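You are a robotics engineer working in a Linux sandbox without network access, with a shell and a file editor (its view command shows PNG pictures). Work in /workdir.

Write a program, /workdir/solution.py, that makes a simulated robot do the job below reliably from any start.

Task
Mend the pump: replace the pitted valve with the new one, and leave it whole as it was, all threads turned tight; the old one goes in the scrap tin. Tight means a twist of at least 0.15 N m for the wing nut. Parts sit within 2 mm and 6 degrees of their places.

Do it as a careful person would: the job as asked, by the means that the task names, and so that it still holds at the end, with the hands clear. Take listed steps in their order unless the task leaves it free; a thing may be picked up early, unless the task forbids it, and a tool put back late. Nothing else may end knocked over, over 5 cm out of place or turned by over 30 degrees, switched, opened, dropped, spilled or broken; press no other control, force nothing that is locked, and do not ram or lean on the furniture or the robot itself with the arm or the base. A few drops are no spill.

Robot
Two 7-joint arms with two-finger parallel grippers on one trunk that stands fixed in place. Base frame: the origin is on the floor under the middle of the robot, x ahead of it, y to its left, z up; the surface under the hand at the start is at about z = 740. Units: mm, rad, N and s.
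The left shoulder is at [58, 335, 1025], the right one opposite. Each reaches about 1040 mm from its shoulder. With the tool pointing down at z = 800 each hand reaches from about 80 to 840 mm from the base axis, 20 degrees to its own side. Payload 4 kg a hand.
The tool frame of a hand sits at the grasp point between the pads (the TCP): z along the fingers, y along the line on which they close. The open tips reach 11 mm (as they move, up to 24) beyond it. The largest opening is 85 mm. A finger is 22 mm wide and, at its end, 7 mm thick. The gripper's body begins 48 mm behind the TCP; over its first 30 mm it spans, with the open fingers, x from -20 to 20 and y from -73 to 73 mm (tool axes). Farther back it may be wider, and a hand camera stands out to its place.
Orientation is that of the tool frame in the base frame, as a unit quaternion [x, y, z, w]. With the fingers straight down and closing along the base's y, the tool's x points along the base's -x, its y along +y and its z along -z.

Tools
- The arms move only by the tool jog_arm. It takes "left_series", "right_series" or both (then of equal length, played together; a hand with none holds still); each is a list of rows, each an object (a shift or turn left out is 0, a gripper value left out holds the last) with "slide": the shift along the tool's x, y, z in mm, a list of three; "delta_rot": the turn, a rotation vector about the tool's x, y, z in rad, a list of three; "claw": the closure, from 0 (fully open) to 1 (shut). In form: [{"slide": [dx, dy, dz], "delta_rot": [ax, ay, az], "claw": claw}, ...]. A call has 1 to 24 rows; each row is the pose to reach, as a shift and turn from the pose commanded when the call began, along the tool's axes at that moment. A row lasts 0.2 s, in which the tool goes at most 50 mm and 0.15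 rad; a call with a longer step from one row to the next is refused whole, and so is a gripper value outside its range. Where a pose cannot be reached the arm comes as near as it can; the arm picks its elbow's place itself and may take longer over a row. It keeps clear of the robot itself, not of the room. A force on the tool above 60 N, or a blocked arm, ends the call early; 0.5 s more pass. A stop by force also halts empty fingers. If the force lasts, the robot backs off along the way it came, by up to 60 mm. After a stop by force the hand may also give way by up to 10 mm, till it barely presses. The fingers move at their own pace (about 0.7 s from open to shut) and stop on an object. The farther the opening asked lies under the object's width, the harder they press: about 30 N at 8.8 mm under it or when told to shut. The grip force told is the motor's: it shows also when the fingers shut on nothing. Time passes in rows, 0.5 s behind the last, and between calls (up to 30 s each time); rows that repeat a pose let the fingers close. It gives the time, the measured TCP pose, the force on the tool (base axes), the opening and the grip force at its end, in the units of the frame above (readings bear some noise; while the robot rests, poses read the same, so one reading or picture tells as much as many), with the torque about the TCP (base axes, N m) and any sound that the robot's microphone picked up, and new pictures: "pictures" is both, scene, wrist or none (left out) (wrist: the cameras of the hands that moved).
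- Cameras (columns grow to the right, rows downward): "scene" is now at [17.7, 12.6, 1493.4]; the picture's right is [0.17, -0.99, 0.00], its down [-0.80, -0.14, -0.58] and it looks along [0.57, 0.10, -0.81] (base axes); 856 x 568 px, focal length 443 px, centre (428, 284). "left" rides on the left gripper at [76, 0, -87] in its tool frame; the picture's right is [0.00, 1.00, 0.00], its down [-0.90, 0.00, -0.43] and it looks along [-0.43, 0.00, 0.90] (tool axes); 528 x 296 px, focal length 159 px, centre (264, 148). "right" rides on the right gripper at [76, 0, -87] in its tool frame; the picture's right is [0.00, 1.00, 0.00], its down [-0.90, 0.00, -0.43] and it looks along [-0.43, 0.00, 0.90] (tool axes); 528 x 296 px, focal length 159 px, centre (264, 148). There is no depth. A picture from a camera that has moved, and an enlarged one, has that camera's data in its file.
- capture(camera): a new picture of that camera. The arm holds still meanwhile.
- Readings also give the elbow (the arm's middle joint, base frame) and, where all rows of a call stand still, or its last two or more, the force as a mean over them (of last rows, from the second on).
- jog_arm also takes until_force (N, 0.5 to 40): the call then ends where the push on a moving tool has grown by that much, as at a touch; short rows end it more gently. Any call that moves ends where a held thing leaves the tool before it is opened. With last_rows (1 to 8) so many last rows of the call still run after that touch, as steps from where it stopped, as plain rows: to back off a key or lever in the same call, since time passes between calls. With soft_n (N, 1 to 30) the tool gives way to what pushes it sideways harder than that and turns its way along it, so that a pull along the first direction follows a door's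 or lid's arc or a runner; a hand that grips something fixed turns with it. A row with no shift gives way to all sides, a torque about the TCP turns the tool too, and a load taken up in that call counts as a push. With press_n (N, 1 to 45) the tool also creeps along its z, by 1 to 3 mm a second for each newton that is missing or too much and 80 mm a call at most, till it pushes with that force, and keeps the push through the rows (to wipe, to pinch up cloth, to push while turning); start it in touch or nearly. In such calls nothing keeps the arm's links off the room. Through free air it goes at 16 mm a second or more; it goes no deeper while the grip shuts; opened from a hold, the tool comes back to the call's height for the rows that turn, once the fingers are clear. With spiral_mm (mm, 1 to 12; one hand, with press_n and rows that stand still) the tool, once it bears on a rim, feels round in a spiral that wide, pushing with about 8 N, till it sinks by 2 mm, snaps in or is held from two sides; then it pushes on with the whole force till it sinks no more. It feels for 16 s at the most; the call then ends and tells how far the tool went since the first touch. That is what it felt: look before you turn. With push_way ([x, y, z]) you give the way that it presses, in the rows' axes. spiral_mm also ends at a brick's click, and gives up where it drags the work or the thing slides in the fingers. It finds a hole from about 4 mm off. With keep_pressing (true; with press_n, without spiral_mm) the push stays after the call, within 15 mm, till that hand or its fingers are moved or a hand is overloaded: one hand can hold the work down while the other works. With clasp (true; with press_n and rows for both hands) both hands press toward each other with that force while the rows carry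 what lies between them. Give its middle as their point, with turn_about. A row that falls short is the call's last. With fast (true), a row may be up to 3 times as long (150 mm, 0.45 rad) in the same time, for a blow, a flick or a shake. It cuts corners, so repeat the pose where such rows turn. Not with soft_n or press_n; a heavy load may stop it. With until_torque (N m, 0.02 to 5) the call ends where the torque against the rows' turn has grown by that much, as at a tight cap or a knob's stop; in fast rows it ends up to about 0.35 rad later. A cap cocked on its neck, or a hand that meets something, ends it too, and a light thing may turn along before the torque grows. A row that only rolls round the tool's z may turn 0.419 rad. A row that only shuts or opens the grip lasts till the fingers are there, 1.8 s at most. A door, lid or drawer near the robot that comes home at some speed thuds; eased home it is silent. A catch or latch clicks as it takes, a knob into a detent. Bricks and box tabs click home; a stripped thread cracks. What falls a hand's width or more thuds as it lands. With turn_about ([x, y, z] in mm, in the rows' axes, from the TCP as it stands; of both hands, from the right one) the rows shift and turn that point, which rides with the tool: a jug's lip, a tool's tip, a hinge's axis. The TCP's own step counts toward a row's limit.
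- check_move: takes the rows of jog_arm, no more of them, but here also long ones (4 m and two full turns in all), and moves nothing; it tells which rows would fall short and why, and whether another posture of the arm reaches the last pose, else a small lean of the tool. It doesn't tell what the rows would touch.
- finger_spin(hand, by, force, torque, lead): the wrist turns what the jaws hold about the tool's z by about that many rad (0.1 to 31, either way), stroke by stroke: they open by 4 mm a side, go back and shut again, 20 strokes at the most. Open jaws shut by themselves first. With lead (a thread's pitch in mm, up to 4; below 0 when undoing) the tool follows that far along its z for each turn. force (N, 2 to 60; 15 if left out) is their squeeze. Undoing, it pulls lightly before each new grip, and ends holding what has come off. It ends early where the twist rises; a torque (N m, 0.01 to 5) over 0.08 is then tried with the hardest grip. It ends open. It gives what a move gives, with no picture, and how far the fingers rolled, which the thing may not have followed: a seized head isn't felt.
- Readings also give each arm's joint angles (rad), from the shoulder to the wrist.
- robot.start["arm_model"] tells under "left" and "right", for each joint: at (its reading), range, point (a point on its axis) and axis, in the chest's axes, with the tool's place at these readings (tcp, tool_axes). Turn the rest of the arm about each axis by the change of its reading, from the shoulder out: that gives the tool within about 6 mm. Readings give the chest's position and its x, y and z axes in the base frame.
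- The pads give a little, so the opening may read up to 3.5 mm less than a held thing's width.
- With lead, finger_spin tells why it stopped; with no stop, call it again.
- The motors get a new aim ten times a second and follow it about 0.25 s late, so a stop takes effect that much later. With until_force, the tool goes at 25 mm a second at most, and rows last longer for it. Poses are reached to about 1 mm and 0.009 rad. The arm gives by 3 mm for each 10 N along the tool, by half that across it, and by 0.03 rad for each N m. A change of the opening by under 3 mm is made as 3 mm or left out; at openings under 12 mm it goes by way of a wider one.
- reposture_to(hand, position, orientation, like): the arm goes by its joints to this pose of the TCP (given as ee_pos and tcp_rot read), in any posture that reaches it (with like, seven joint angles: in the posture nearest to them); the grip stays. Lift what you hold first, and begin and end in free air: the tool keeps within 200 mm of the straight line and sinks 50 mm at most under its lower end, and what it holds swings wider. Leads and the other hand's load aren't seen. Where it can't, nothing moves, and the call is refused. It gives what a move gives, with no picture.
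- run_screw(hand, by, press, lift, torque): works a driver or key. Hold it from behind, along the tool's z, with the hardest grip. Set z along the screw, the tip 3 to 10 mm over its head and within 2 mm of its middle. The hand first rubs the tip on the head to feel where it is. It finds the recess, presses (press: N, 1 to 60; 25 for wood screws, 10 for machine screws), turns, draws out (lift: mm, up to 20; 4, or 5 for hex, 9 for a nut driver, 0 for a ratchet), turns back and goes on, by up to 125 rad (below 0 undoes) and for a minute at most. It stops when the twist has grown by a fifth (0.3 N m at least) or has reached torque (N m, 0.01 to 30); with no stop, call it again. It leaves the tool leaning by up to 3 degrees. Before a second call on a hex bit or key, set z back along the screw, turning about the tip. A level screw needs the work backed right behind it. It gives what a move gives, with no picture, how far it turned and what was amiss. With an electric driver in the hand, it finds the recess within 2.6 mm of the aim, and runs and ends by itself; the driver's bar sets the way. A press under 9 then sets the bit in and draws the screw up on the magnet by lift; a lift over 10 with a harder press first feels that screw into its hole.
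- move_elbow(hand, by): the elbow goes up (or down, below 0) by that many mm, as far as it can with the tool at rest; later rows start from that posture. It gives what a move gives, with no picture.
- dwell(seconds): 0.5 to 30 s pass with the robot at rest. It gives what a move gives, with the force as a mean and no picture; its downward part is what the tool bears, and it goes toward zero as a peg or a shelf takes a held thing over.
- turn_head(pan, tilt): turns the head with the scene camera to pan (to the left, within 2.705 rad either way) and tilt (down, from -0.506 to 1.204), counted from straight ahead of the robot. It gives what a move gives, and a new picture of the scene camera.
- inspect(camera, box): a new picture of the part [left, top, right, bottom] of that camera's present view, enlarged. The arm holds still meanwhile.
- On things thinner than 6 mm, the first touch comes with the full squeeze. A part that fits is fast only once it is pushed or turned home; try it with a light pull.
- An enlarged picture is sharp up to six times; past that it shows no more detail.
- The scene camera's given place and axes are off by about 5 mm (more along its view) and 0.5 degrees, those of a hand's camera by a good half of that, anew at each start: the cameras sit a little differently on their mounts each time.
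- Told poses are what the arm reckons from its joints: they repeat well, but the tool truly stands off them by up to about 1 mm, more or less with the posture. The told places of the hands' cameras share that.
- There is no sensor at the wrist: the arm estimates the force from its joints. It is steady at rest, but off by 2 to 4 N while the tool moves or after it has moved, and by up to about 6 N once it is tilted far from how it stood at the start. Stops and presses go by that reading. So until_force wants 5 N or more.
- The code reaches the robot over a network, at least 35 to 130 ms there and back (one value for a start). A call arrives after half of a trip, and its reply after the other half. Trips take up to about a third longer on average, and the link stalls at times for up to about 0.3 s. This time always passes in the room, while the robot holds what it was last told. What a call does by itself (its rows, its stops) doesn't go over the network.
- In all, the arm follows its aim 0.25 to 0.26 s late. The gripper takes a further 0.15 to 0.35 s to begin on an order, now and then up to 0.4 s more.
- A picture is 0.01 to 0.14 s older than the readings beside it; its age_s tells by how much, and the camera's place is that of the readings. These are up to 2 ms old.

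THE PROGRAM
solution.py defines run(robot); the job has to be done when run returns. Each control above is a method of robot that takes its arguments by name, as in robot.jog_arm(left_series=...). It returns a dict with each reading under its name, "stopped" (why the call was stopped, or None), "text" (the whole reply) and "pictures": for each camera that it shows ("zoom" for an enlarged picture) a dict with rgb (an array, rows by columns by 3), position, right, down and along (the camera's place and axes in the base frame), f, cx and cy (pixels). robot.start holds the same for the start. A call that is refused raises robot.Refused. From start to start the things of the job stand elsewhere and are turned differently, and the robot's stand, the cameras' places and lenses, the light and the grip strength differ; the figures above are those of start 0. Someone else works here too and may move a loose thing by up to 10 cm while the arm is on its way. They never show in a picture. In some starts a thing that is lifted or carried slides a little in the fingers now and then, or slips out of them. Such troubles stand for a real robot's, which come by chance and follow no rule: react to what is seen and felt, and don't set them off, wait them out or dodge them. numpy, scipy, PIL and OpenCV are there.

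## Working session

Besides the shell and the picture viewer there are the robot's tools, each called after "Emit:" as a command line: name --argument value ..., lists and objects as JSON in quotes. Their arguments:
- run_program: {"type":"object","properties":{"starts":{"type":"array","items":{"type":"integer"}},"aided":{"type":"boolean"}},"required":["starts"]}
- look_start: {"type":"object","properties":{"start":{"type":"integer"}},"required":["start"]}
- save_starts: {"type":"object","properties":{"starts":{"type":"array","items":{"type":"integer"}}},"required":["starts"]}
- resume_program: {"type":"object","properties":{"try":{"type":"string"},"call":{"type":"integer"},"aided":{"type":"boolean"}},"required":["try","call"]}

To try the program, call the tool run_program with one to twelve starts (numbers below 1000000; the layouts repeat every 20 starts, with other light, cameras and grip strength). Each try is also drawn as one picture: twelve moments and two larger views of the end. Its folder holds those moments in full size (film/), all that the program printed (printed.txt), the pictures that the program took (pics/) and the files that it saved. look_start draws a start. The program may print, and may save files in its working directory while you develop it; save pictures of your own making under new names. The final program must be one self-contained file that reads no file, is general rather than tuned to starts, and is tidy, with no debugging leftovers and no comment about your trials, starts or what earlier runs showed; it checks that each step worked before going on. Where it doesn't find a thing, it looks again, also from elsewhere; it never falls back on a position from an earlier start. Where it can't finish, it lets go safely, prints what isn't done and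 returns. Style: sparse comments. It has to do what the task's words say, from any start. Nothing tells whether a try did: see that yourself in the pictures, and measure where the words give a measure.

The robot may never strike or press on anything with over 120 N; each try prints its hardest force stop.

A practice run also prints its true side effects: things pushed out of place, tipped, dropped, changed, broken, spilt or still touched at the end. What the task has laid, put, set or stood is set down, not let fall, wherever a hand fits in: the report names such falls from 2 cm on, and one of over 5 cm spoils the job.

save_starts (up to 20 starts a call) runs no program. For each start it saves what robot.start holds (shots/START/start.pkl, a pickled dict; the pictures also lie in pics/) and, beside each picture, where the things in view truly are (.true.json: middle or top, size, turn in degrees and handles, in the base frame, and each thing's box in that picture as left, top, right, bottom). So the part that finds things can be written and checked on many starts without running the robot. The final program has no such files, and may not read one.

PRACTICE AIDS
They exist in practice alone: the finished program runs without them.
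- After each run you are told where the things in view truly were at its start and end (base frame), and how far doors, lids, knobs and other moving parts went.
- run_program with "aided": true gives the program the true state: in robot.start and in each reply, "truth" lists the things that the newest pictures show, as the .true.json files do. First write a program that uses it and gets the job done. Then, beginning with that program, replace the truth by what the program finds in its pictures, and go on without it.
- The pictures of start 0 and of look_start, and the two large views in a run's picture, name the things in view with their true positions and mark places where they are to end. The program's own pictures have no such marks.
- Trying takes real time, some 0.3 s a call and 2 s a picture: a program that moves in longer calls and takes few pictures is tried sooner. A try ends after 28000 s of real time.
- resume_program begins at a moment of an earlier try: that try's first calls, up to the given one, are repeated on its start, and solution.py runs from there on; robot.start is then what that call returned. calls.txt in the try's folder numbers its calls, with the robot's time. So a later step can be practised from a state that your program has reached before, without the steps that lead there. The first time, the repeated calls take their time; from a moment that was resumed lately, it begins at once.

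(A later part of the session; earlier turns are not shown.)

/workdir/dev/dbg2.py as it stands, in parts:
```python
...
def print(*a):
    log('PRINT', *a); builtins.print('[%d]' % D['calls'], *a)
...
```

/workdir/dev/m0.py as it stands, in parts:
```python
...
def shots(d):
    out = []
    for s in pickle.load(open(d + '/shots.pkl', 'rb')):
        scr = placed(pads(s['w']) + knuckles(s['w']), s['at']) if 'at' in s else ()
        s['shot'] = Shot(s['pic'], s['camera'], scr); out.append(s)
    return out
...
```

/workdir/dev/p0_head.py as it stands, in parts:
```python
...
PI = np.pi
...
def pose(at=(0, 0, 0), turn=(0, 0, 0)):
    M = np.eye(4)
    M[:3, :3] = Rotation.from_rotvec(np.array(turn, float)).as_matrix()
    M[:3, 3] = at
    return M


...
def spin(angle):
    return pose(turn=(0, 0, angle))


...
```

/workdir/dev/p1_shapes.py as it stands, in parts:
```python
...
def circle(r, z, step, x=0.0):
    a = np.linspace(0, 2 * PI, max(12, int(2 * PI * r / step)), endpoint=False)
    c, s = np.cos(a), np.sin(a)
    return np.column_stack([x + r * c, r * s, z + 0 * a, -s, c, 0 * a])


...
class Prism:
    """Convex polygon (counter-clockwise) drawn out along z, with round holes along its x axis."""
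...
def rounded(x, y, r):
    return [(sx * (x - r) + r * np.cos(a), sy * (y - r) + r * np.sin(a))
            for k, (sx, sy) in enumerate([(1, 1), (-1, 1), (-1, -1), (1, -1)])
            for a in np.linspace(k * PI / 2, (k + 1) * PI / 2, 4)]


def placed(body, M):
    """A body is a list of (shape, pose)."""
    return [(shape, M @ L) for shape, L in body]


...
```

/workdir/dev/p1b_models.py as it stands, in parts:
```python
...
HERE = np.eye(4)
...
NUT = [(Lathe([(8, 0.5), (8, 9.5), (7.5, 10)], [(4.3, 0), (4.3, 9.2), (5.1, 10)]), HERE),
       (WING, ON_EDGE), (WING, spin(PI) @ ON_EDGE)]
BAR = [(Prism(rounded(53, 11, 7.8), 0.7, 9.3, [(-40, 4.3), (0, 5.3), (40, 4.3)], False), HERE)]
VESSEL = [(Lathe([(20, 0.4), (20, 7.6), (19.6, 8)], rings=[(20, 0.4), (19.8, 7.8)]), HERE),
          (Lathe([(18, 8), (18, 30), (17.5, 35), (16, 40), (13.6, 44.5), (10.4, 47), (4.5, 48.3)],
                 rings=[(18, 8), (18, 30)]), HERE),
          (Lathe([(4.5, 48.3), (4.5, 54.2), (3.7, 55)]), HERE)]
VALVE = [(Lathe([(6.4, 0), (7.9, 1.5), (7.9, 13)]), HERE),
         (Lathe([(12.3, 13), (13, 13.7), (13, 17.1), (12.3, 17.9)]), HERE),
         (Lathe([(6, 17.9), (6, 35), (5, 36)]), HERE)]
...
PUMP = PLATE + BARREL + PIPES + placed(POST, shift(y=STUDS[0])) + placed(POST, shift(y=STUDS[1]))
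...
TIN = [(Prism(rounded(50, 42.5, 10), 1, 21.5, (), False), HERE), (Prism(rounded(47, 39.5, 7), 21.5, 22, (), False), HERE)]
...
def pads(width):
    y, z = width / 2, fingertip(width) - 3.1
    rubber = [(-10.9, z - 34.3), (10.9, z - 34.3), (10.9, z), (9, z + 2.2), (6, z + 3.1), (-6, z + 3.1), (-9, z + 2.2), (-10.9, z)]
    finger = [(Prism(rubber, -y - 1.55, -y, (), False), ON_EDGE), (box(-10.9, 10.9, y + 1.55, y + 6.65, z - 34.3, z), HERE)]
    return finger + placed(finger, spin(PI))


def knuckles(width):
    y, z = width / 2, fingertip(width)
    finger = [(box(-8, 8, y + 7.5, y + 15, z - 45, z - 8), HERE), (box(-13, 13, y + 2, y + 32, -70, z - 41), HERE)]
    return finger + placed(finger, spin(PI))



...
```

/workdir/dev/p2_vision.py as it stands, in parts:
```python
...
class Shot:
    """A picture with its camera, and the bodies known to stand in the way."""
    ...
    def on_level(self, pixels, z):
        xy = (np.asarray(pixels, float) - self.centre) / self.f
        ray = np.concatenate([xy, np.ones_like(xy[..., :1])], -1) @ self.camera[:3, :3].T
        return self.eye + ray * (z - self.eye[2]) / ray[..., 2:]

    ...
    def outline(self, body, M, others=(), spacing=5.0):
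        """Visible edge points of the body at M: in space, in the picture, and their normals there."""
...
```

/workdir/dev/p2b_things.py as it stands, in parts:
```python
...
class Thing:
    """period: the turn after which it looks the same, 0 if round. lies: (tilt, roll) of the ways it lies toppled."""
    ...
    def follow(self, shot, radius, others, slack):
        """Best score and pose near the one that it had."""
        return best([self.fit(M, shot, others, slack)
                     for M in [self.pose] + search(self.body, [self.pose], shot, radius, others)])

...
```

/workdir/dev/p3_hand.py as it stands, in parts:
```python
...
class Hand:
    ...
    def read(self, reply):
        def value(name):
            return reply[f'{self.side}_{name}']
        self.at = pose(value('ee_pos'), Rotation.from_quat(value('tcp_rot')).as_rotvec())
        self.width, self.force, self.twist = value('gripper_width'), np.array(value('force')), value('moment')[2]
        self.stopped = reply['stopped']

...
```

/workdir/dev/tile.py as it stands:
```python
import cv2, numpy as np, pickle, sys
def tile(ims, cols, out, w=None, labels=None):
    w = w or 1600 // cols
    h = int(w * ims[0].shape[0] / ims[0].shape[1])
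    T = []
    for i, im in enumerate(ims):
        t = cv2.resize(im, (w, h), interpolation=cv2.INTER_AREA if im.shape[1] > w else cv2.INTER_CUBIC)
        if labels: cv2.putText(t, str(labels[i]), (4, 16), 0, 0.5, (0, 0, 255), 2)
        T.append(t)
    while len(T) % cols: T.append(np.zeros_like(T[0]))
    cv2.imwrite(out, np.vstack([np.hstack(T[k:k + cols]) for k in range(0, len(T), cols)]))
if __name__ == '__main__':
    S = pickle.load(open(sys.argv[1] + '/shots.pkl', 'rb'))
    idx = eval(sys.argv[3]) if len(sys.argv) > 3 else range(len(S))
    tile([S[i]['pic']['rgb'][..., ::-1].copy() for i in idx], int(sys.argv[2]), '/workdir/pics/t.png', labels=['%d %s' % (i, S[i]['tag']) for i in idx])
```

View /workdir/runs/019_start1/film.png

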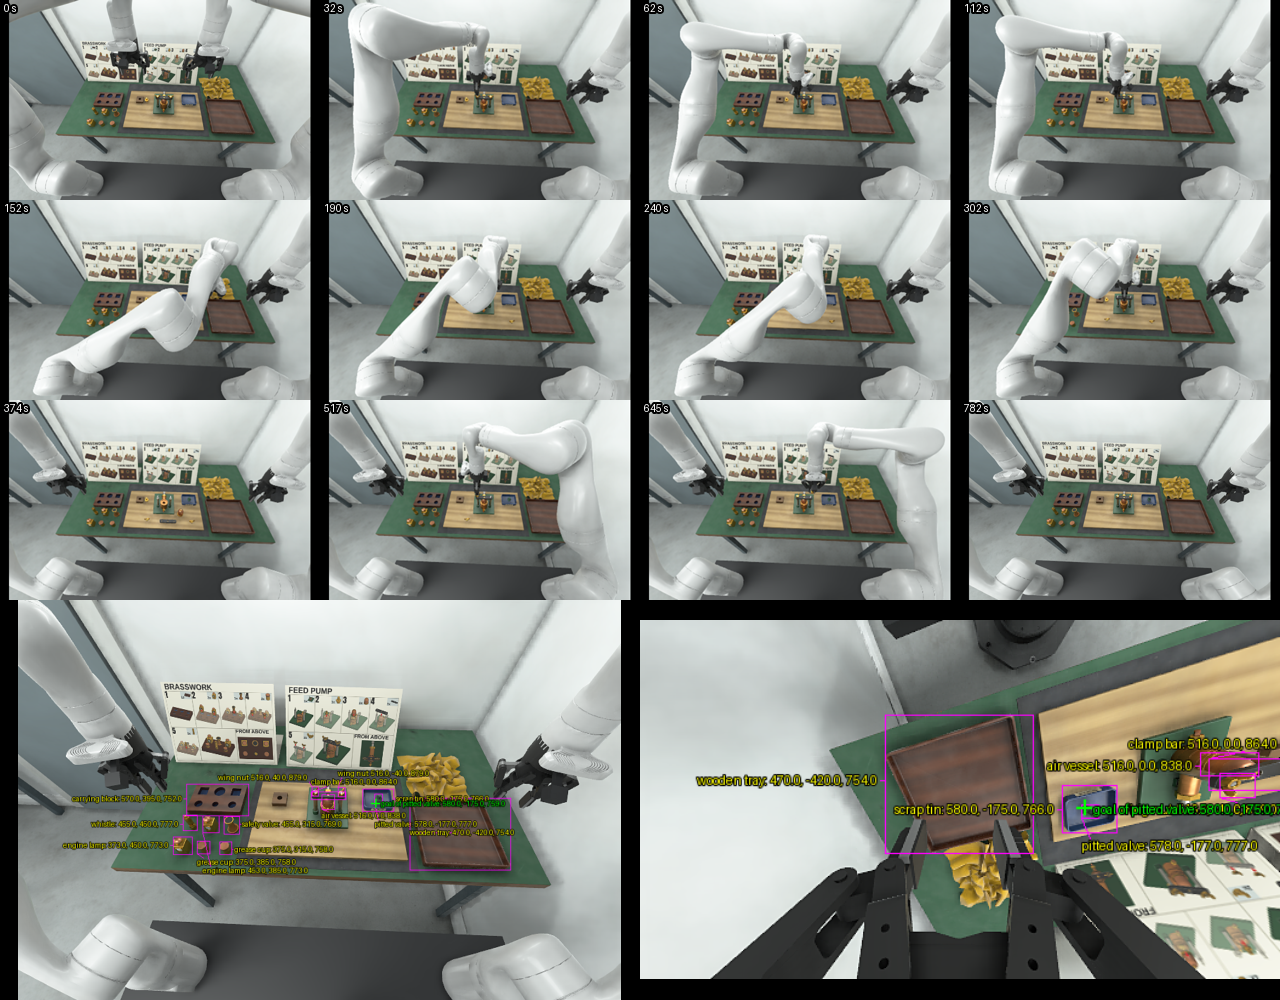

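```bash
cd /workdir; grep -v ' \. [lr] ' runs/019_start1/log.txt | grep -E '\*|PRINT' | cut -c1-190; tail -3 runs/019_start1/calls.txt | cut -c1-200
```

```text
   5    5.5    * sightings pump 0.72 [522.2  -2.6 759.6] h0.00 t0.0 no truth cpu 5.1
   7   14.6     * follow pump 0.72 [515.1   0.3 755.8] h0.00 t0.0 err [0.1 0.3 0.8] tyaw -90.0 ttilt 0 cpu 0.3
   9   18.7   * follow pump 0.75 [524.8  -2.4 755.8] h0.00 t0.0 no truth cpu 0.3
   9   18.7   * sightings scrap tin 0.68 [ 575.4 -175.3  762.5] h1.57 t0.0 err [-4.6 -0.3 14.5] tyaw -90.0 ttilt None cpu 0.4
   9   18.7   * sightings new valve 0.76 [565.2 122.6 755.3] h0.00 t0.0 err [0.2 1.6 0.3] tyaw 31.0 ttilt 0 cpu 3.2
   9   18.7   * sightings new valve 0.31 [351.6 304.8 758.2] h0.26 t59.9 err [-198.3  187.9   -5.8] tyaw 31.0 ttilt 0 cpu 3.2
   9   18.7   * sightings new valve 0.47 [438.6 344.1 760.2] h1.60 t65.2 err [-126.9  239.4   -5.3] tyaw 31.0 ttilt 0 cpu 3.2
   9   18.7   * sightings new valve 0.45 [ 601.1 -306.6  774.2] h-1.13 t112.8 err [  43.1 -442.6   -5.8] tyaw 31.0 ttilt 0 cpu 3.2
  11   25.9     * follow new valve 0.75 [565.5 121.1 754.5] h0.00 t0.0 err [ 0.5  0.1 -0.5] tyaw 31.0 ttilt 0 cpu 0.1
  13   29.4      * follow pump 0.74 [515.5   0.8 755.1] h0.00 t0.0 err [0.5 0.9 0.1] tyaw -90.0 ttilt 0 cpu 0.3
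  59  153.2    * hold left wing nut True 0.47 [ 0.1  0.  26.5] -> [ 0.3  0.  25.7] pitch -0.2 err [ 0.4 -0.7 -0.2] tyaw -83.0 ttilt 0
  64  160.2     * follow left wing nut 0.65 [ 411.8 -178.2  754.5] h1.69 t0.1 err [ 0.8  0.8 -0.6] tyaw -83.0 ttilt 0 cpu 0.1
  67  163.4      * follow pump 0.75 [515.2  -0.3 755.4] h-0.00 t0.0 err [ 0.2 -0.3  0.4] tyaw -90.0 ttilt 0 cpu 0.2
 113  286.5    * hold right wing nut True 0.46 [ 0.2  0.  26.5] -> [ 0.4  0.  26.3] pitch -0.3 err [-0.   0.   0.4] tyaw -82.0 ttilt 0
 118  293.4     * follow right wing nut 0.65 [415.2 104.8 755. ] h1.71 t0.2 err [ 0.3  0.8 -0. ] tyaw -82.0 ttilt 0 cpu 0.1
 121  297.0      * follow pump 0.76 [515.6  -0.4 755. ] h0.00 t0.0 err [0.6 0.7 0. ] tyaw -90.0 ttilt 0 cpu 0.2
 123  298.6      * follow clamp bar 0.86 [516.   -0.4 858.8] h1.57 t0.0 err [ 1.   0.6 -0.6] tyaw -90.0 ttilt 0 cpu 0.1
 132  309.4    * hold clamp bar True 0.84 [-0.3  0.  26.1] -> [-0.3 -0.  25.7] pitch -0.1 err [ 0.1  0.5 -0.7] tyaw -90.0 ttilt 0
 137  316.5     * follow clamp bar 0.87 [407.8 -28.5 754.9] h1.57 t0.2 err [-0.2  0.5 -0.4] tyaw -90.0 ttilt 0 cpu 0.1
 140  319.3      * follow pump 0.74 [515.7  -0.8 755. ] h0.00 t0.0 err [0.7 0.2 0. ] tyaw -90.0 ttilt 0 cpu 0.2
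 142  321.1      * follow air vessel 0.70 [515.9  -0.3 810.8] h0.00 t0.0 err [0.9 0.7 0.3] tyaw -90.0 ttilt 0 cpu 0.1
 151  331.6    * hold air vessel True 0.64 [ 0.4  0.1 36.1] -> [ 0.2  0.  36.1] pitch -0.0 err [ 0.2  0.8 -0.6] tyaw -90.0 ttilt 0
 156  337.9     * follow air vessel 0.69 [ 467.  -108.9  754.2] h0.00 t0.3 err [ 0.1  1.2 -0.3] tyaw -90.0 ttilt 0 cpu 0.1
 160  349.0       * follow pump 0.75 [515.7  -0.3 755.3] h0.00 t0.0 err [0.7 0.8 0.3] tyaw -90.0 ttilt 0 cpu 0.2
 162  350.8       * follow pitted valve 0.60 [515.1  -0.6 798.5] h0.00 t0.0 err [0.1 0.4 0.5] tyaw -90.0 ttilt 0 cpu 0.1
 169  361.2     * follow scrap tin 0.66 [ 578.3 -176.8  765. ] h1.57 t0.0 err [-1.7 -1.8 17. ] tyaw -90.0 ttilt None cpu 0.2
 172  363.6    * hold pitted valve True 0.68 [ 0.1 -0.1 46.7] -> [-0.1 -0.1 46.7] pitch 0.0 err [ 0.5 -0.1  0.7] tyaw 0.0 ttilt 0
 177  370.2     * follow pitted valve 0.65 [ 578.1 -176.8  759.8] h1.57 t0.2 err [0.1 0.3 0.8] tyaw 0.0 ttilt 0 cpu 0.1
 181  376.9       * follow new valve 0.76 [565.6 121.  754. ] h0.00 t0.0 err [ 0.6 -0.  -1. ] tyaw 31.0 ttilt 0 cpu 0.1
 184  382.3       * follow new valve 0.00 [566.7 119.7 753.8] h0.00 t0.0 err [ 34.7 -14.3  -1.2] tyaw 40.0 ttilt 0 cpu 0.1
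 184  382.3       * match new valve 0.31 [534.7 127.2 770.9] h0.66 t108.8 err [16.2  3.6 -7.9] tyaw 40.0 ttilt 0 cpu 0.6
 184  382.3  PRINT the new valve is not where it was; trying again
 189  390.4       * follow new valve 0.00 [566.1 121.4 754. ] h0.00 t0.0 err [ 72.1 -28.6  -1. ] tyaw 48.0 ttilt 0 cpu 0.1
 189  390.4       * match new valve 0.00 [0. 0. 0.] h0.00 t0.0 err [-494. -150. -755.] tyaw 48.0 ttilt 0 cpu 0.5
 191  391.9       * sightings new valve 0.79 [494.2 150.2 753.3] h0.00 t0.0 err [ 0.2  0.2 -1.7] tyaw 48.0 ttilt 0 cpu 1.6
 191  391.9       * sightings new valve 0.38 [458.1 297.8 754.7] h-0.00 t0.0 err [-35.9 147.8  -0.3] tyaw 48.0 ttilt 0 cpu 1.6
 191  391.9       * sightings new valve 0.38 [458.9 295.5 756.2] h-0.00 t0.0 err [-35.1 145.5   1.2] tyaw 48.0 ttilt 0 cpu 1.6
 191  391.9       * sightings new valve 0.43 [469.5 -84.  773.4] h-0.90 t110.0 err [ -14.  -247.3   -5.7] tyaw 48.0 ttilt 0 cpu 1.6
 193  394.9       * follow new valve 0.71 [494.8 150.1 752.8] h0.00 t0.0 err [ 0.8  0.1 -2.2] tyaw 48.0 ttilt 0 cpu 0.1
 196  398.9       * follow new valve 0.74 [494.6 150.8 754.6] h0.00 t0.0 err [ 0.6  0.8 -0.4] tyaw 48.0 ttilt 0 cpu 0.1
 203  408.2      * follow pump 0.75 [515.3   0.2 754.4] h0.00 t0.0 err [ 0.3  1.2 -0.6] tyaw -90.0 ttilt 0 cpu 0.2
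 204  408.2    * hold new valve True 0.69 [ 0.1 -0.  46. ] -> [ 0.1  0.  45.7] pitch 0.1 err [ 0.3  0.1 -0.5] tyaw 70.0 ttilt 1
 210  416.1    * follow new valve 0.74 [515.6   0.4 797.5] h0.00 t0.0 err [-0.4  0.4 -0.5] tyaw 71.0 ttilt 0 cpu 0.1
 214  424.1       * follow air vessel 0.74 [ 467.3 -109.3  754.2] h0.00 t0.3 err [ 0.4  0.8 -0.3] tyaw -90.0 ttilt 0 cpu 0.1
 217  429.5       * follow air vessel 0.73 [ 467.2 -109.9  755.4] h0.00 t0.3 err [0.3 0.2 0.9] tyaw -90.0 ttilt 0 cpu 0.1
 224  439.5      * follow pump 0.74 [515.7  -1.  755.5] h0.00 t0.0 err [0.7 0.  0.5] tyaw -90.0 ttilt 0 cpu 0.2
 225  439.5    * hold air vessel True 0.63 [ 0.5 -0.1 35.5] -> [ 0.4 -0.  35.4] pitch 0.1 err [0.5 0.1 0.7] tyaw -90.0 ttilt 0
 231  447.5    * follow air vessel 0.68 [515.7  -0.7 812.1] h0.00 t0.0 err [-0.3  0.3  1.6] tyaw -90.0 ttilt 0 cpu 0.1
 234  451.9       * follow clamp bar 0.82 [407.6 -28.7 755.8] h1.57 t0.2 err [-0.4  0.3  0.4] tyaw -90.0 ttilt 0 cpu 0.1
 237  456.6       * follow clamp bar 0.84 [407.6 -28.9 755.4] h1.57 t0.2 err [-0.4  0.1  0. ] tyaw -90.0 ttilt 0 cpu 0.1
 244  466.2      * follow pump 0.71 [515.2  -0.7 755.6] h0.00 t0.0 err [0.2 0.3 0.6] tyaw -90.0 ttilt 0 cpu 0.2
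 245  466.2    * hold clamp bar True 0.79 [ 0.7 -0.  25.6] -> [ 0.2  0.  25.6] pitch 0.3 err [-0.2 -0.1  0.4] tyaw -90.0 ttilt 0
 251  473.9    * follow clamp bar 0.87 [515.5  -0.7 859.9] h1.58 t0.0 err [-0.5  0.3  0.5] tyaw -90.0 ttilt 0 cpu 0.1
 254  478.1        * follow left wing nut 0.68 [ 412.5 -178.3  754.3] h1.69 t0.1 err [ 0.5  0.7 -0.7] tyaw -83.0 ttilt 0 cpu 0.1
 257  482.5        * follow left wing nut 0.68 [ 411.6 -179.3  754.8] h1.69 t0.1 err [-0.4 -0.3 -0.2] tyaw -83.0 ttilt 0 cpu 0.1
 264  494.2       * follow pump 0.74 [515.5  -0.  755.7] h0.00 t0.0 err [0.5 1.1 0.7] tyaw -90.0 ttilt 0 cpu 0.3
 265  494.2     * hold left wing nut True 0.68 [ 0.3 -0.  26.6] -> [ 0.7 -0.  25.7] pitch -0.1 err [-0.5  0.3 -0.1] tyaw 1.0 ttilt 0
 311  629.0        * follow right wing nut 0.68 [414.9 104.8 754.5] h1.71 t0.2 err [-0.   0.8 -0.5] tyaw -82.0 ttilt 0 cpu 0.1
 314  633.4        * follow right wing nut 0.68 [414.7 103.8 755.2] h1.71 t0.2 err [-0.3 -0.2  0.1] tyaw -82.0 ttilt 0 cpu 0.1
 321  645.2       * follow pump 0.68 [515.8   0.1 755.8] h0.00 t0.0 err [0.8 0.3 0.8] tyaw -90.0 ttilt 0 cpu 0.3
 322  645.2     * hold right wing nut True 0.67 [ 0.2 -0.  26.1] -> [ 0.6 -0.  25.3] pitch -0.1 err [0.1 0.1 0.5] tyaw 1.0 ttilt 0
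 373  781.7  PRINT done
371 774.5 s jog_arm
372 779.5 s jog_arm
373 781.7 s jog_arm
```

```bash
cd /workdir; ls -l --time-style=full-iso runs/019_start1 runs/019_start1/pics | awk '{print $7,$9}' | sed -n '1,12p;$p'; sed -n '/unscrew left left/,/free_spot/p' runs/019_start1/log.txt | grep -v -E 'comes_off|-> False' | cut -c1-130 | head -70; sed -n '/start_thread left/,/screw_on right/p' runs/019_start1/log.txt | grep -v '\*' | cut -c1-150 | tail -72
```

```text
 
 
00:00:00.000000000 calls.txt
18:57:04.203890541 film
00:00:00.000000000 film.png
18:56:49.906722837 log.txt
18:54:03.000946875 pics
18:56:49.906722837 printed.txt
18:56:49.911890019 shots.pkl
18:40:00.847292121 solution.py
 
 
00:00:00.000000000 380_zoom.png
  13   29.4    unscrew left left wing nut
  13   29.4     grip_nut left left wing nut 1
  13   29.4      park right
  14   31.5      . l 2 [516.   40.3 939.2] y1.57 w 44.4 F [-0.3, -1.0, -0.8] M 0.05 
  15   32.4      . l 1 [515.2  40.  930.8] y1.57 w 44.4 F [-0.3, -1.1, 0.4] M 0.0 
  17   33.7      . l 1 [515.2  40.1 930.8] y1.57 w 44.4 F [-0.4, -0.9, 0.3] M 0.0 
  17   33.7      feel [515.1  40.5 895.8] enough=2
  18   35.7       . l 7 [515.4  40.  895.5] y1.57 w 44.4 F [0.4, -0.7, 1.1] M 0.0 
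  18   35.7       -> -0.32
  19   37.1      . l 1 [515.1  40.1 895.3] y1.57 w 15.9 F [-0.2, -0.3, 1.3] M 0.0 
  20   40.0     . l 7 [515.5  40.5 896. ] y-2.06 w 15.9 F [-1.4, 1.7, 2.0] M 0.0 
  21   45.5     . l 11 [514.9  40.5 895.5] y1.08 w 15.9 F [-2.3, 1.4, 0.4] M -0.1 
  22   48.3     . l 8 [515.2  40.  896.5] y-2.05 w 15.9 F [-0.7, 3.2, -0.9] M 0.0 
  23   53.4     . l 11 [514.8  40.3 896.9] y1.08 w 15.9 F [1.5, 1.3, -0.3] M 0.0 
  24   56.3     . l 8 [515.5  39.9 897.6] y-2.05 w 15.9 F [-1.5, 3.8, -0.4] M -0.01 
  25   61.7     . l 11 [515.1  40.4 897.4] y1.08 w 15.9 F [-1.0, 0.5, 0.5] M -0.02 
  26   64.5     . l 8 [515.2  39.9 898.4] y-2.05 w 15.9 F [-2.9, 3.8, -1.3] M -0.14 
  27   69.9     . l 11 [515.1  40.5 897.4] y1.08 w 15.9 F [-1.3, 0.4, 1.0] M -0.07 
  28   72.7     . l 8 [515.   39.8 898.3] y-2.05 w 15.9 F [1.0, 2.9, 0.1] M -0.18 
  29   78.2     . l 11 [515.2  40.3 899. ] y1.08 w 15.9 F [-1.5, 0.7, -0.2] M -0.05 
  30   81.0     . l 8 [515.3  39.6 899.6] y-2.05 w 15.9 F [-1.9, 3.7, 0.6] M -0.04 
  31   85.8     . l 11 [515.1  40.1 899.6] y1.08 w 15.9 F [-0.9, 0.7, 0.4] M -0.06 
  32   88.6     . l 8 [515.3  39.9 900.3] y-2.06 w 15.9 F [-1.9, 4.3, 0.0] M -0.06 
  33   94.5     . l 11 [515.4  40.4 899.7] y1.08 w 15.9 F [-2.0, 0.4, 0.0] M -0.05 
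  34   97.3     . l 8 [515.4  39.6 900.5] y-2.06 w 15.9 F [-0.8, 4.2, -1.0] M -0.08 
  35  102.5     . l 11 [515.3  40.6 900.3] y1.08 w 15.9 F [-0.5, 0.2, 0.5] M -0.06 
  36  105.5     . l 8 [515.3  39.3 901.2] y-2.06 w 15.9 F [0.8, 0.3, 1.2] M 0.04 
  37  106.3      . l 1 [515.3  39.3 901.2] y-2.06 w 15.9 F [2.9, -1.7, -5.8] M 0.03 
  38  107.1      . l 1 [515.3  39.3 901.2] y-2.06 w 15.9 F [1.4, -1.7, 1.2] M 0.03 
  39  111.9     . l 11 [515.1  40.1 900.8] y1.08 w 15.9 F [-0.4, 1.2, 0.1] M -0.06 
  40  114.7     . l 8 [515.3  39.8 901.7] y-2.05 w 15.9 F [-0.5, 4.3, 0.0] M -0.07 
  41  115.5      . l 1 [515.4  39.8 901.7] y-2.05 w 15.9 F [0.7, 3.8, -7.1] M -0.06 
  42  116.3      . l 1 [515.4  39.8 901.7] y-2.05 w 15.9 F [-0.9, 4.4, -0.2] M -0.05 
  43  121.4     . l 11 [515.   40.1 901.8] y1.08 w 15.9 F [-0.1, 0.9, 0.2] M -0.01 
  44  124.2     . l 8 [515.5  39.7 902.7] y-2.07 w 15.9 F [-0.5, 0.3, 0.2] M 0.0 
  45  125.0      . l 1 [515.5  39.7 902.8] y-2.07 w 15.9 F [1.6, -1.9, -6.8] M 0.02 
  46  125.8      . l 1 [515.5  39.7 902.7] y-2.07 w 15.9 F [-0.5, -0.1, 0.7] M 0.0 
  47  130.6     . l 11 [515.3  40.1 902.5] y1.08 w 15.9 F [-0.9, 1.0, -0.3] M 0.0 
  48  133.6     . l 8 [515.4  39.7 903.1] y-2.06 w 15.9 F [-0.5, 1.0, 0.4] M -0.02 
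  49  134.4      . l 1 [515.4  39.7 903.2] y-2.06 w 15.9 F [1.8, -1.3, -6.4] M -0.02 
  50  135.2      . l 1 [515.4  39.7 903.1] y-2.06 w 15.9 F [0.5, -1.4, 0.4] M -0.02 
  51  140.5     . l 11 [515.2  40.  902.8] y1.08 w 15.9 F [0.6, 1.0, 0.2] M -0.03 
  52  143.6     . l 8 [515.2  39.6 903.2] y-2.06 w 15.9 F [0.8, -1.6, 1.4] M -0.07 
  53  144.4      . l 1 [515.2  40.  906.7] y-2.06 w 15.9 F [-0.4, -1.2, -1.6] M -0.23 
  53  144.4      -> True
  53  144.4    feel [515.1  40.5 932.2] force=15
  54  146.2     . l 6 [515.2  39.8 931.4] y-2.06 w 15.9 F [-0.4, 0.3, -1.4] M -0.06 
  54  146.2     -> 0.83
  55  147.0    . l 1 [515.4  40.6 940.1] y-2.06 w 15.9 F [0.6, 0.1, -2.0] M -0.13 
  55  147.0   free_spot left 1.57 (left)
 257  482.5        -> ([ 411.6 -179.3  781.3] -1.45)
 257  482.5       park left
 258  483.6       . r 1 [ 412.  -179.4  840.5] y-1.45 w 29.7 F [-1.0, 0.6, 0.4] M 0.03 
 258  483.6       feel [ 411.6 -179.3  781.3] enough=2
 259  486.6        . r 12 [ 411.2 -179.6  781.3] y-1.45 w 29.7 F [0.7, 1.1, 1.5] M 0.34 
 259  486.6        -> -0.01
 260  488.0       . r 1 [ 411.1 -179.6  781.4] y-1.45 w 15.9 F [0.8, 1.0, 1.6] M 0.32 
 260  488.0      feel [ 411.6 -179.3  806.3] force=15
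 261  489.8       . r 6 [ 412.1 -179.5  806.5] y-1.45 w 15.9 F [-0.6, 0.2, 0.9] M -0.14 
 261  489.8       -> -0.19
 262  491.2      . r 4 [ 411.2 -179.6  940.9] y-1.45 w 15.9 F [-0.5, 1.6, -1.0] M 0.0 
 262  491.2    line_up right left wing nut 0.02 16
 262  491.2     visit pump yaw=0.02
 262  491.2      park left
 263  494.2      . r 12 [516.2 -44.6 939.6] y0.02 w 15.9 F [0.0, -0.8, -0.9] M -0.11 
 263  494.2      see right pump 15
 264  494.2       -> True
 266  496.2     . r 3 [516.   39.4 939.7] y0.02 w 15.9 F [0.6, -0.2, -0.2] M 0.02 
 267  497.0     . r 1 [517.2  39.8 912.1] y0.02 w 15.9 F [-0.3, -0.8, 0.0] M 0.24 
 267  497.0     -> [516.   40.  895.4]
 267  497.0    feel [516.   40.  898.4] enough=7 step=2
 268  499.1     . r 7 [516.3  39.6 903. ] y0.02 w 15.9 F [-1.3, 1.2, 2.2] M 0.25 stopped in row 7 (right hand): the force on the tool changed by as mu
 268  499.1     -> 4.61
 269  499.9    . r 1 [516.2  39.6 903. ] y0.02 w 15.9 F [-1.8, 0.7, 5.2] M 0.22 
 270  504.9    . r 22 [514.5  39.5 902.4] y-2.99 w 15.9 F [-0.6, -1.4, 4.6] M 0.2 
 271  507.3    . r 9 [514.9  40.4 902.2] y-4.22 w 15.9 F [1.3, 0.3, 3.5] M 0.26 
 272  508.1    . r 1 [514.9  40.4 902.2] y-4.22 w 15.9 F [1.6, 0.7, 1.8] M 0.2 
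 272  508.1    comes_off right
 273  508.9     . r 1 [514.9  40.4 902.3] y-4.22 w 15.9 F [3.0, 1.6, -7.1] M 0.21 
 274  509.7     . r 1 [514.9  40.4 902.2] y-4.22 w 15.9 F [0.6, 0.1, -1.3] M 0.21 
 274  509.7     -> False
 274  509.7    release right
 275  511.1     . r 1 [514.9  40.4 902.4] y-4.22 w 29.7 F [1.1, 0.2, 0.8] M 0.23 
 276  512.1     . r 2 [515.4  39.8 952.3] y-4.22 w 29.7 F [0.5, -0.5, 0.1] M 0.11 
 276  512.1   grip_nut right left wing nut -1
 276  512.1    park left
 277  516.9    . r 21 [515.   40.6 941.2] y-1.57 w 43.5 F [0.3, 0.3, 2.6] M 0.09 
 278  517.8    . r 1 [515.   40.5 930.9] y-1.57 w 43.5 F [0.4, 0.3, 1.4] M 0.1 
 280  519.8    . r 4 [514.9  40.3 930.7] y-1.07 w 43.5 F [-0.1, -0.8, 1.9] M 0.09 
 280  519.8    feel [515.4  40.1 903.7] enough=2
 281  521.6     . r 6 [515.5  40.2 903.4] y-1.07 w 43.5 F [-0.4, -0.2, 0.6] M 0.21 
 281  521.6     -> -0.32
 282  523.3    . r 1 [515.   40.  903.6] y-1.07 w 15.9 F [-1.4, -1.3, 0.9] M 0.14 
 283  527.4   . r 8 [515.5  39.  902.6] y-4.23 w 15.9 F [-0.9, -3.3, 2.3] M -0.09 
 284  532.4   . r 11 [515.3  39.8 903.2] y-1.08 w 15.9 F [-0.3, -0.2, 1.0] M 0.14 
 285  535.2   . r 8 [515.3  39.3 901.9] y-4.22 w 15.9 F [2.5, -2.3, 1.3] M 0.28 
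 286  540.7   . r 11 [515.2  40.  902.9] y-1.08 w 15.9 F [-1.0, -0.9, 1.1] M 0.31 
 287  543.5   . r 8 [515.4  39.1 901.7] y-4.23 w 15.9 F [2.1, -4.1, 1.6] M 0.07 
 288  549.4   . r 11 [515.   40.1 902.3] y-1.08 w 15.9 F [-0.2, -1.0, 2.3] M 0.19 
 289  552.2   . r 8 [515.5  39.3 900.9] y-4.23 w 15.9 F [1.1, -5.3, 1.5] M 0.24 
 290  557.7   . r 11 [515.1  40.  901.1] y-1.08 w 15.9 F [0.9, 1.2, 0.9] M 0.13 
 291  561.1   . r 8 [515.3  39.4 900.4] y-4.23 w 15.9 F [1.3, -3.8, 1.9] M 0.15 
 292  566.6   . r 11 [515.2  39.9 900.4] y-1.08 w 15.9 F [-1.5, -0.6, 1.0] M 0.05 
 293  571.1   . r 8 [515.2  39.6 899.6] y-4.22 w 15.9 F [-0.4, -3.6, -0.7] M 0.09 
 294  575.8   . r 11 [515.2  39.8 900.3] y-1.08 w 15.9 F [-0.7, -2.1, 0.0] M -0.07 
 295  579.2   . r 8 [515.3  39.7 899.3] y-4.23 w 15.9 F [0.0, -3.9, 1.5] M 0.02 
 296  584.9   . r 11 [515.2  40.  899.7] y-1.07 w 15.9 F [1.3, -1.7, 2.5] M 0.13 
 297  587.7   . r 8 [515.3  39.8 898.5] y-4.22 w 15.9 F [1.7, -2.2, 0.0] M 0.15 
 298  592.5   . r 11 [515.2  40.1 899.4] y-1.08 w 15.9 F [1.6, -0.4, 1.8] M 0.02 
 299  595.9   . r 8 [515.4  39.5 898.6] y-4.23 w 15.9 F [-0.4, -3.8, 1.0] M -0.01 
 300  600.9   . r 11 [515.3  39.9 898.5] y-1.08 w 15.9 F [-0.1, -0.4, 1.8] M 0.04 
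 301  605.9   . r 16 [515.2  39.6 897.6] y-4.22 w 15.9 F [1.0, 1.4, -1.1] M 0.1 
 302  611.9   . r 11 [515.1  39.6 898.7] y-1.08 w 15.9 F [-3.4, -1.0, 1.6] M 0.17 
 303  615.8   . r 16 [515.3  39.5 898.4] y-4.00 w 15.9 F [-0.6, 0.2, 0.7] M -0.12 stopped in row 16 (right hand): the torque grew by the amount asked;
 303  615.8   snug right
 304  617.3    . r 1 [515.2  39.6 898.4] y-4.03 w 15.9 F [2.1, -0.3, 1.3] M 0.21 
 305  618.1    . r 1 [515.1  39.7 898.4] y-4.06 w 15.9 F [2.4, 0.7, 3.1] M 0.65 
 306  619.0    . r 1 [515.2  39.7 898.4] y-4.09 w 15.9 F [1.4, 1.9, 3.2] M 0.74 
 306  619.0    -> True
 307  620.4   . r 1 [515.4  39.8 897.3] y-4.11 w 44.4 F [0.8, 0.2, -0.5] M 0.19 
 308  621.4   . r 2 [515.4  39.4 939.3] y-4.11 w 44.4 F [1.2, 0.1, 0.4] M 0.02 
 308  621.4  screw_on right wing nut
```

```bash
cd /workdir; cat > dev/m1.py <<'E'
import sys, pickle, glob, json, time
sys.path.insert(0, '/workdir/dev')
exec(''.join(open('/workdir/dev/%s.py' % n).read() for n in ('p0_head', 'p1_shapes', 'p1b_models', 'p2_vision', 'p2b_things', 'p3_hand', 'p4_job')))
from tile import tile
np.set_printoptions(suppress=True, precision=2, linewidth=200)
BODY = {'left wing nut': NUT, 'right wing nut': NUT, 'clamp bar': BAR, 'air vessel': VESSEL, 'pitted valve': VALVE, 'new valve': VALVE, 'pump': PUMP, 'scrap tin': TIN}
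def load(d):
    out = []
    for s in pickle.load(open('/workdir/runs/' + d.split('/')[-1] + '/shots.pkl', 'rb')):
        scr = placed(pads(s['w']) + knuckles(s['w']), s['at']) if 'at' in s else []
        s['pic'] = dict(rgb=cv2.imdecode(s['png'], 1), f=s['f'], cx=s['centre'][0] + .5, cy=s['centre'][1] + .5)
        s['make'] = lambda s=s, scr=scr: Shot(s['pic'], s['camera'], scr)
        out.append(s)
    return out
def by_call(d, c): return min(load(d), key=lambda s: abs(s['call'] - c))
def draw(shot, items, k=2, others=()):
    im = cv2.resize(shot.rgb[..., ::-1].copy(), None, fx=k, fy=k, interpolation=cv2.INTER_CUBIC)
    for i, (body, M) in enumerate(items):
        if np.allclose(M, HERE): continue
        P, uv, n = shot.outline(body, M, others, spacing=4)
        for u, v in (uv + 0.5) * k - 0.5:
            cv2.circle(im, (int(round(u * 16)), int(round(v * 16))), 16, [(255, 0, 0), (0, 0, 255), (255, 0, 255), (255, 255, 0)][i % 4], -1, cv2.LINE_AA, 4)
    return im
E
cat > dev/w.py <<'E'
# python3 dev/w.py COLS run:call,call run:call ... -> pics/t.png
exec(open('/workdir/dev/m1.py').read())
ims, lab = [], []
for a in sys.argv[2:]:
    d, calls = a.split(':'); S = load(d)
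    for c in calls.split(','):
        raw = c.endswith('r'); c = int(c.rstrip('r'))
        s = min(S, key=lambda s: abs(s['call'] - c))
        ims.append(draw(s['make'](), [] if raw else [(BODY[n], M) for n, _, M in s['fits']])); lab.append('%s %d %s' % (d, s['call'], ' '.join('%.2f' % f[1] for f in s['fits'])))
tile(ims, int(sys.argv[1]), '/workdir/pics/t.png', labels=lab, w=1800 // int(sys.argv[1]))
E
python3 dev/w.py 3 019_start1:59,59r,265,169,169r,56; sed -n '/screw_on right/,$p' runs/019_start1/log.txt | grep -A12 'snug' | cut -c1-120 | tail -22;  grep -B2 -A9 'snug' runs/019_start3/log.txt | cut -c1-120
```

```text
 360  764.6   snug right
 361  765.4    . r 1 [515.8 -39.6 898. ] y-3.85 w 15.9 F [1.1, 1.4, -0.2] M 0.26 
 362  766.2    . r 1 [515.7 -39.5 898. ] y-3.89 w 15.9 F [1.4, -0.1, 1.3] M 0.48 
 363  767.0    . r 1 [515.7 -39.5 898. ] y-3.93 w 15.9 F [0.5, -0.4, 1.0] M 0.37 
 364  767.9    . r 1 [515.7 -39.5 898. ] y-3.97 w 15.9 F [0.1, 1.9, 1.4] M 0.44 
 365  768.7    . r 1 [515.7 -39.5 898. ] y-4.01 w 15.9 F [0.8, 0.8, 1.1] M 0.5 
 366  769.5    . r 1 [515.7 -39.5 898. ] y-4.05 w 15.9 F [-0.6, 0.4, 3.1] M 0.61 
 367  770.3    . r 1 [515.7 -39.5 898. ] y-4.09 w 15.9 F [2.2, 0.5, 2.1] M 0.54 
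 368  771.1    . r 1 [515.7 -39.5 898. ] y-4.12 w 15.9 F [-1.5, -1.7, 2.6] M 0.74 
 369  771.9    . r 1 [515.7 -39.5 898. ] y-4.16 w 15.9 F [1.2, -0.4, 2.7] M 0.66 
 369  771.9    -> True
 370  773.5   . r 1 [515.7 -39.5 898.1] y-4.18 w 44.7 F [0.0, -0.2, 1.0] M 0.11 
 371  774.5   . r 2 [515.5 -39.7 940.7] y-4.18 w 44.7 F [1.1, -1.0, 2.1] M -0.03 
 288  580.3   . r 11 [465.6 -62.1 897.1] y-1.08 w 16.0 F [0.8, 0.2, -0.1] M 0.11 
 289  584.3   . r 16 [465.6 -61.6 896.6] y-3.78 w 16.0 F [-1.2, -0.1, -0.5] M 0.09 stopped in row 15 (right hand): the t
 289  584.3   snug right
 290  585.8    . r 1 [465.3 -61.5 896.6] y-3.81 w 16.0 F [-2.0, -1.9, -0.1] M 0.46 
 291  586.6    . r 1 [465.2 -61.4 896.6] y-3.84 w 16.0 F [-0.8, -2.2, -0.9] M 0.49 
 292  587.3    . r 1 [465.3 -61.4 896.6] y-3.88 w 16.0 F [-1.4, -3.7, 0.4] M 0.74 
 293  588.1    . r 1 [465.3 -61.3 896.6] y-3.92 w 16.0 F [-1.3, -4.0, -1.9] M 0.66 
 293  588.1    -> True
 294  589.4   . r 1 [465.4 -60.5 896.6] y-3.93 w 44.8 F [-0.5, -1.5, -1.5] M 0.01 
 295  590.6   . r 2 [465.1 -61.1 940.9] y-3.93 w 44.8 F [0.1, -0.3, -0.9] M 0.05 
 295  590.6  screw_on right wing nut
 295  590.6   start_thread right wing nut
--
 346  723.5   . r 11 [ 466.  -141.8  896.4] y-1.08 w 16.0 F [-0.6, -0.6, 0.2] M 0.29 
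 347  727.3   . r 16 [ 466.1 -141.7  896. ] y-3.99 w 16.0 F [-0.2, -1.9, 0.6] M -0.04 stopped in row 16 (right hand): th
 347  727.3   snug right
 348  728.1    . r 1 [ 466.  -141.6  896. ] y-4.02 w 16.0 F [-1.8, -1.5, 0.3] M 0.06 
 349  728.9    . r 1 [ 465.8 -141.4  896. ] y-4.06 w 16.0 F [-2.0, -1.8, 1.4] M 0.2 
 350  729.6    . r 1 [ 465.8 -141.5  896. ] y-4.10 w 16.0 F [-2.1, -1.1, 1.4] M 0.2 
 351  730.4    . r 1 [ 465.7 -141.3  896. ] y-4.13 w 16.0 F [-0.9, -2.0, 0.1] M 0.34 
 351  730.4    -> False
 352  731.3   . r 1 [ 465.7 -141.   896. ] y-4.16 w 16.0 F [-0.8, -1.8, -0.6] M 0.26 stopped in row 1 (right hand): the 
 352  731.3   snug right
 353  732.1    . r 1 [ 465.7 -141.   895.9] y-4.18 w 16.0 F [0.1, -1.8, 0.0] M 0.91 
 354  732.9    . r 1 [ 465.7 -141.   895.9] y-4.21 w 16.5 F [0.0, -2.1, 0.3] M 0.97 
 354  732.9    -> True
 355  734.2   . r 1 [ 465.7 -141.   896. ] y-4.24 w 44.0 F [-1.7, -1.9, 0.8] M 0.0 
 356  735.2   . r 2 [ 465.  -141.9  940.3] y-4.24 w 44.0 F [-1.5, -1.9, -2.5] M -0.22 
 356  735.2  park left
 356  735.2  park right
 357  740.2   . r 22 [ 404.9 -324.8 1017.8] y-1.44 w 44.0 F [-0.7, 0.1, -0.6] M 0.11 
 358  742.5   . r 9 [ 379.2 -400.5 1049.7] y-0.30 w 44.0 F [-0.4, 0.2, -0.4] M 0.16 
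```

View /workdir/pics/t.png

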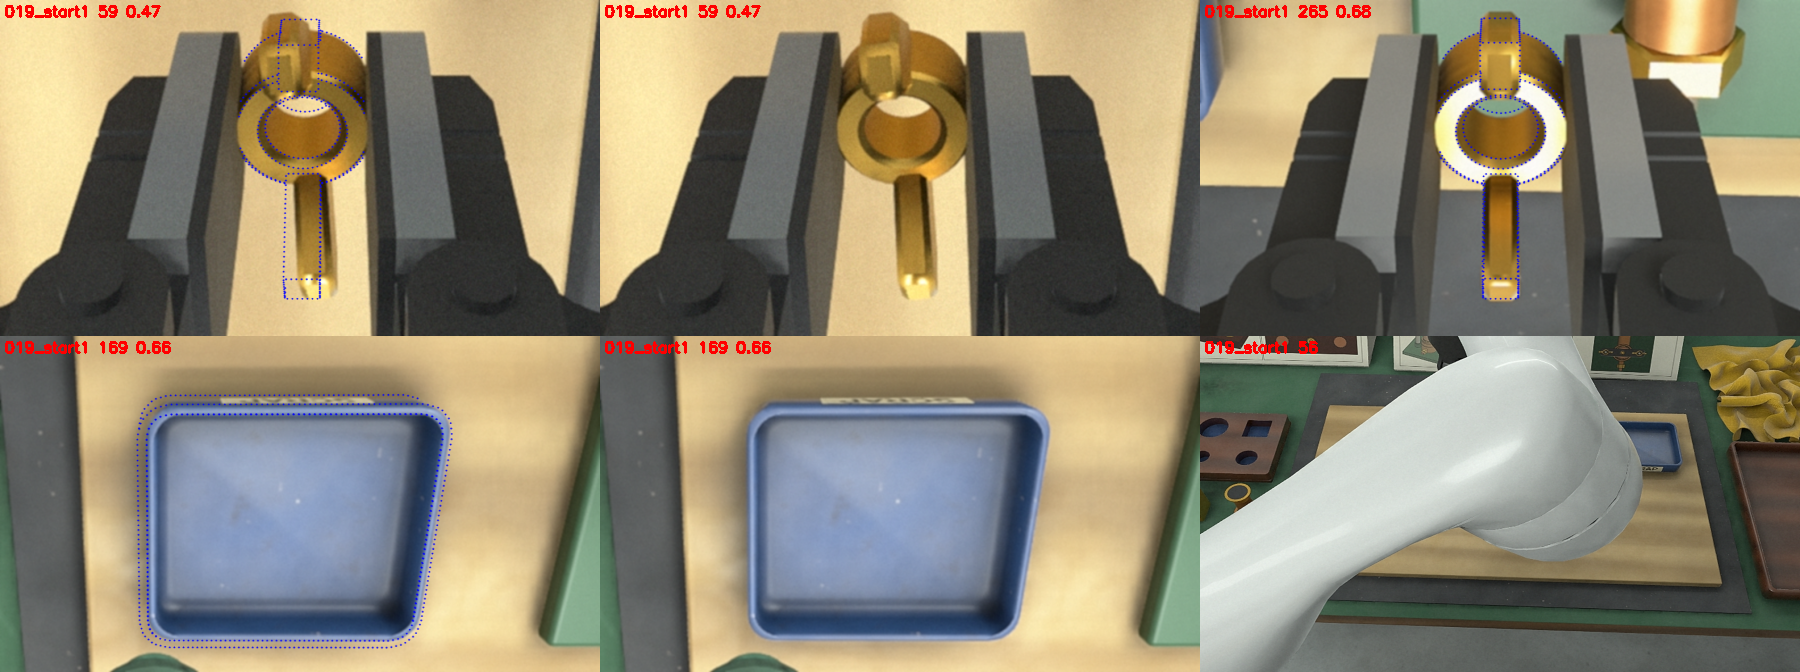

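```bash
cd /workdir; cat > /tmp/b.py <<'E'
exec(open('/workdir/dev/m1.py').read())
s=by_call('019_start1',169); sh=s['make']()
k=528/600
for name,uv,z in [('outer L',(148,180),777),('inner L',(156,180),777),('outer R',(441,150),777),('inner R',(433,150),777),('outer top',(300,68),777),('inner top',(300,78),777),('outer bot',(300,303),777),('inner bot',(300,296),777),('floor L',(170,180),757),('floor R',(412,150),757),('floor top',(300,85),757),('floor bot',(300,272),757)]:
    print(name, sh.on_level(np.array(uv)*k,z)-(580,-175,0))
print([t for t in s['truth'] if 'tin' in t['name']])
from scipy.optimize import minimize
shots_=[(by_call('019_start1',169)['make'](),(580,-175))]
s3=[s for s in load('019_start3') if any(f[0]=='scrap tin' for f in s['fits']) and s['tag']!='scene'][0]; shots_.append((s3['make'](),(530,-275)))
def model(p): return [(Prism(rounded(p[0], p[1], p[2]), 1, 21.5, (), False), HERE), (Prism(rounded(p[0]-p[3], p[1]-p[3], max(p[2]-p[3],1)), 21.5, 22, (), False), HERE)]
for a in (50,51,52,53,54):
    out=[]
    for b in (42,43,44,45,46):
        sc=0
        for sh,c in shots_:
            t=Thing('t',model((a,b,10,3)),blue,PI,share=.5); t.pose=pose((*c,755))@spin(PI/2)
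            sc+=t.follow(sh,6,[],(4,4,0,0,0,.05))[0]/2
        out.append('%.2f'%sc)
    print(a,out)
E
python3 /tmp/b.py
```

```text
outer L [ -5.19 -48.56 777.  ]
inner L [ -5.2  -45.78 777.  ]
outer R [-15.89  51.08 777.  ]
inner R [-15.89  48.37 777.  ]
outer top [-42.75   0.96 777.  ]
inner top [-39.6    1.22 777.  ]
outer bot [ 42.06   8.13 777.  ]
inner bot [ 39.16   7.89 777.  ]
floor L [  0.69 -40.62 757.  ]
floor R [-10.83  48.13 757.  ]
floor top [-34.05   5.1  757.  ]
floor bot [ 38.1  11.2 757. ]
[{'name': 'pump tin', 'top': [580.0, -175.0, 759.0], 'size': [94.0, 79.0], 'yaw': -90.0}, {'name': 'scrap tin', 'centre': [580.0, -175.0, 766.0], 'size': [100.0, 85.0, 22.0], 'yaw': -90.0, 'tilt': 0, 'foot_top_z': [755.0, 777.0]}]
50 ['0.59', '0.76', '0.72', '0.62', '0.61']
51 ['0.58', '0.69', '0.67', '0.60', '0.55']
52 ['0.61', '0.71', '0.69', '0.63', '0.54']
53 ['0.56', '0.69', '0.68', '0.63', '0.56']
54 ['0.48', '0.59', '0.57', '0.48', '0.51']
```

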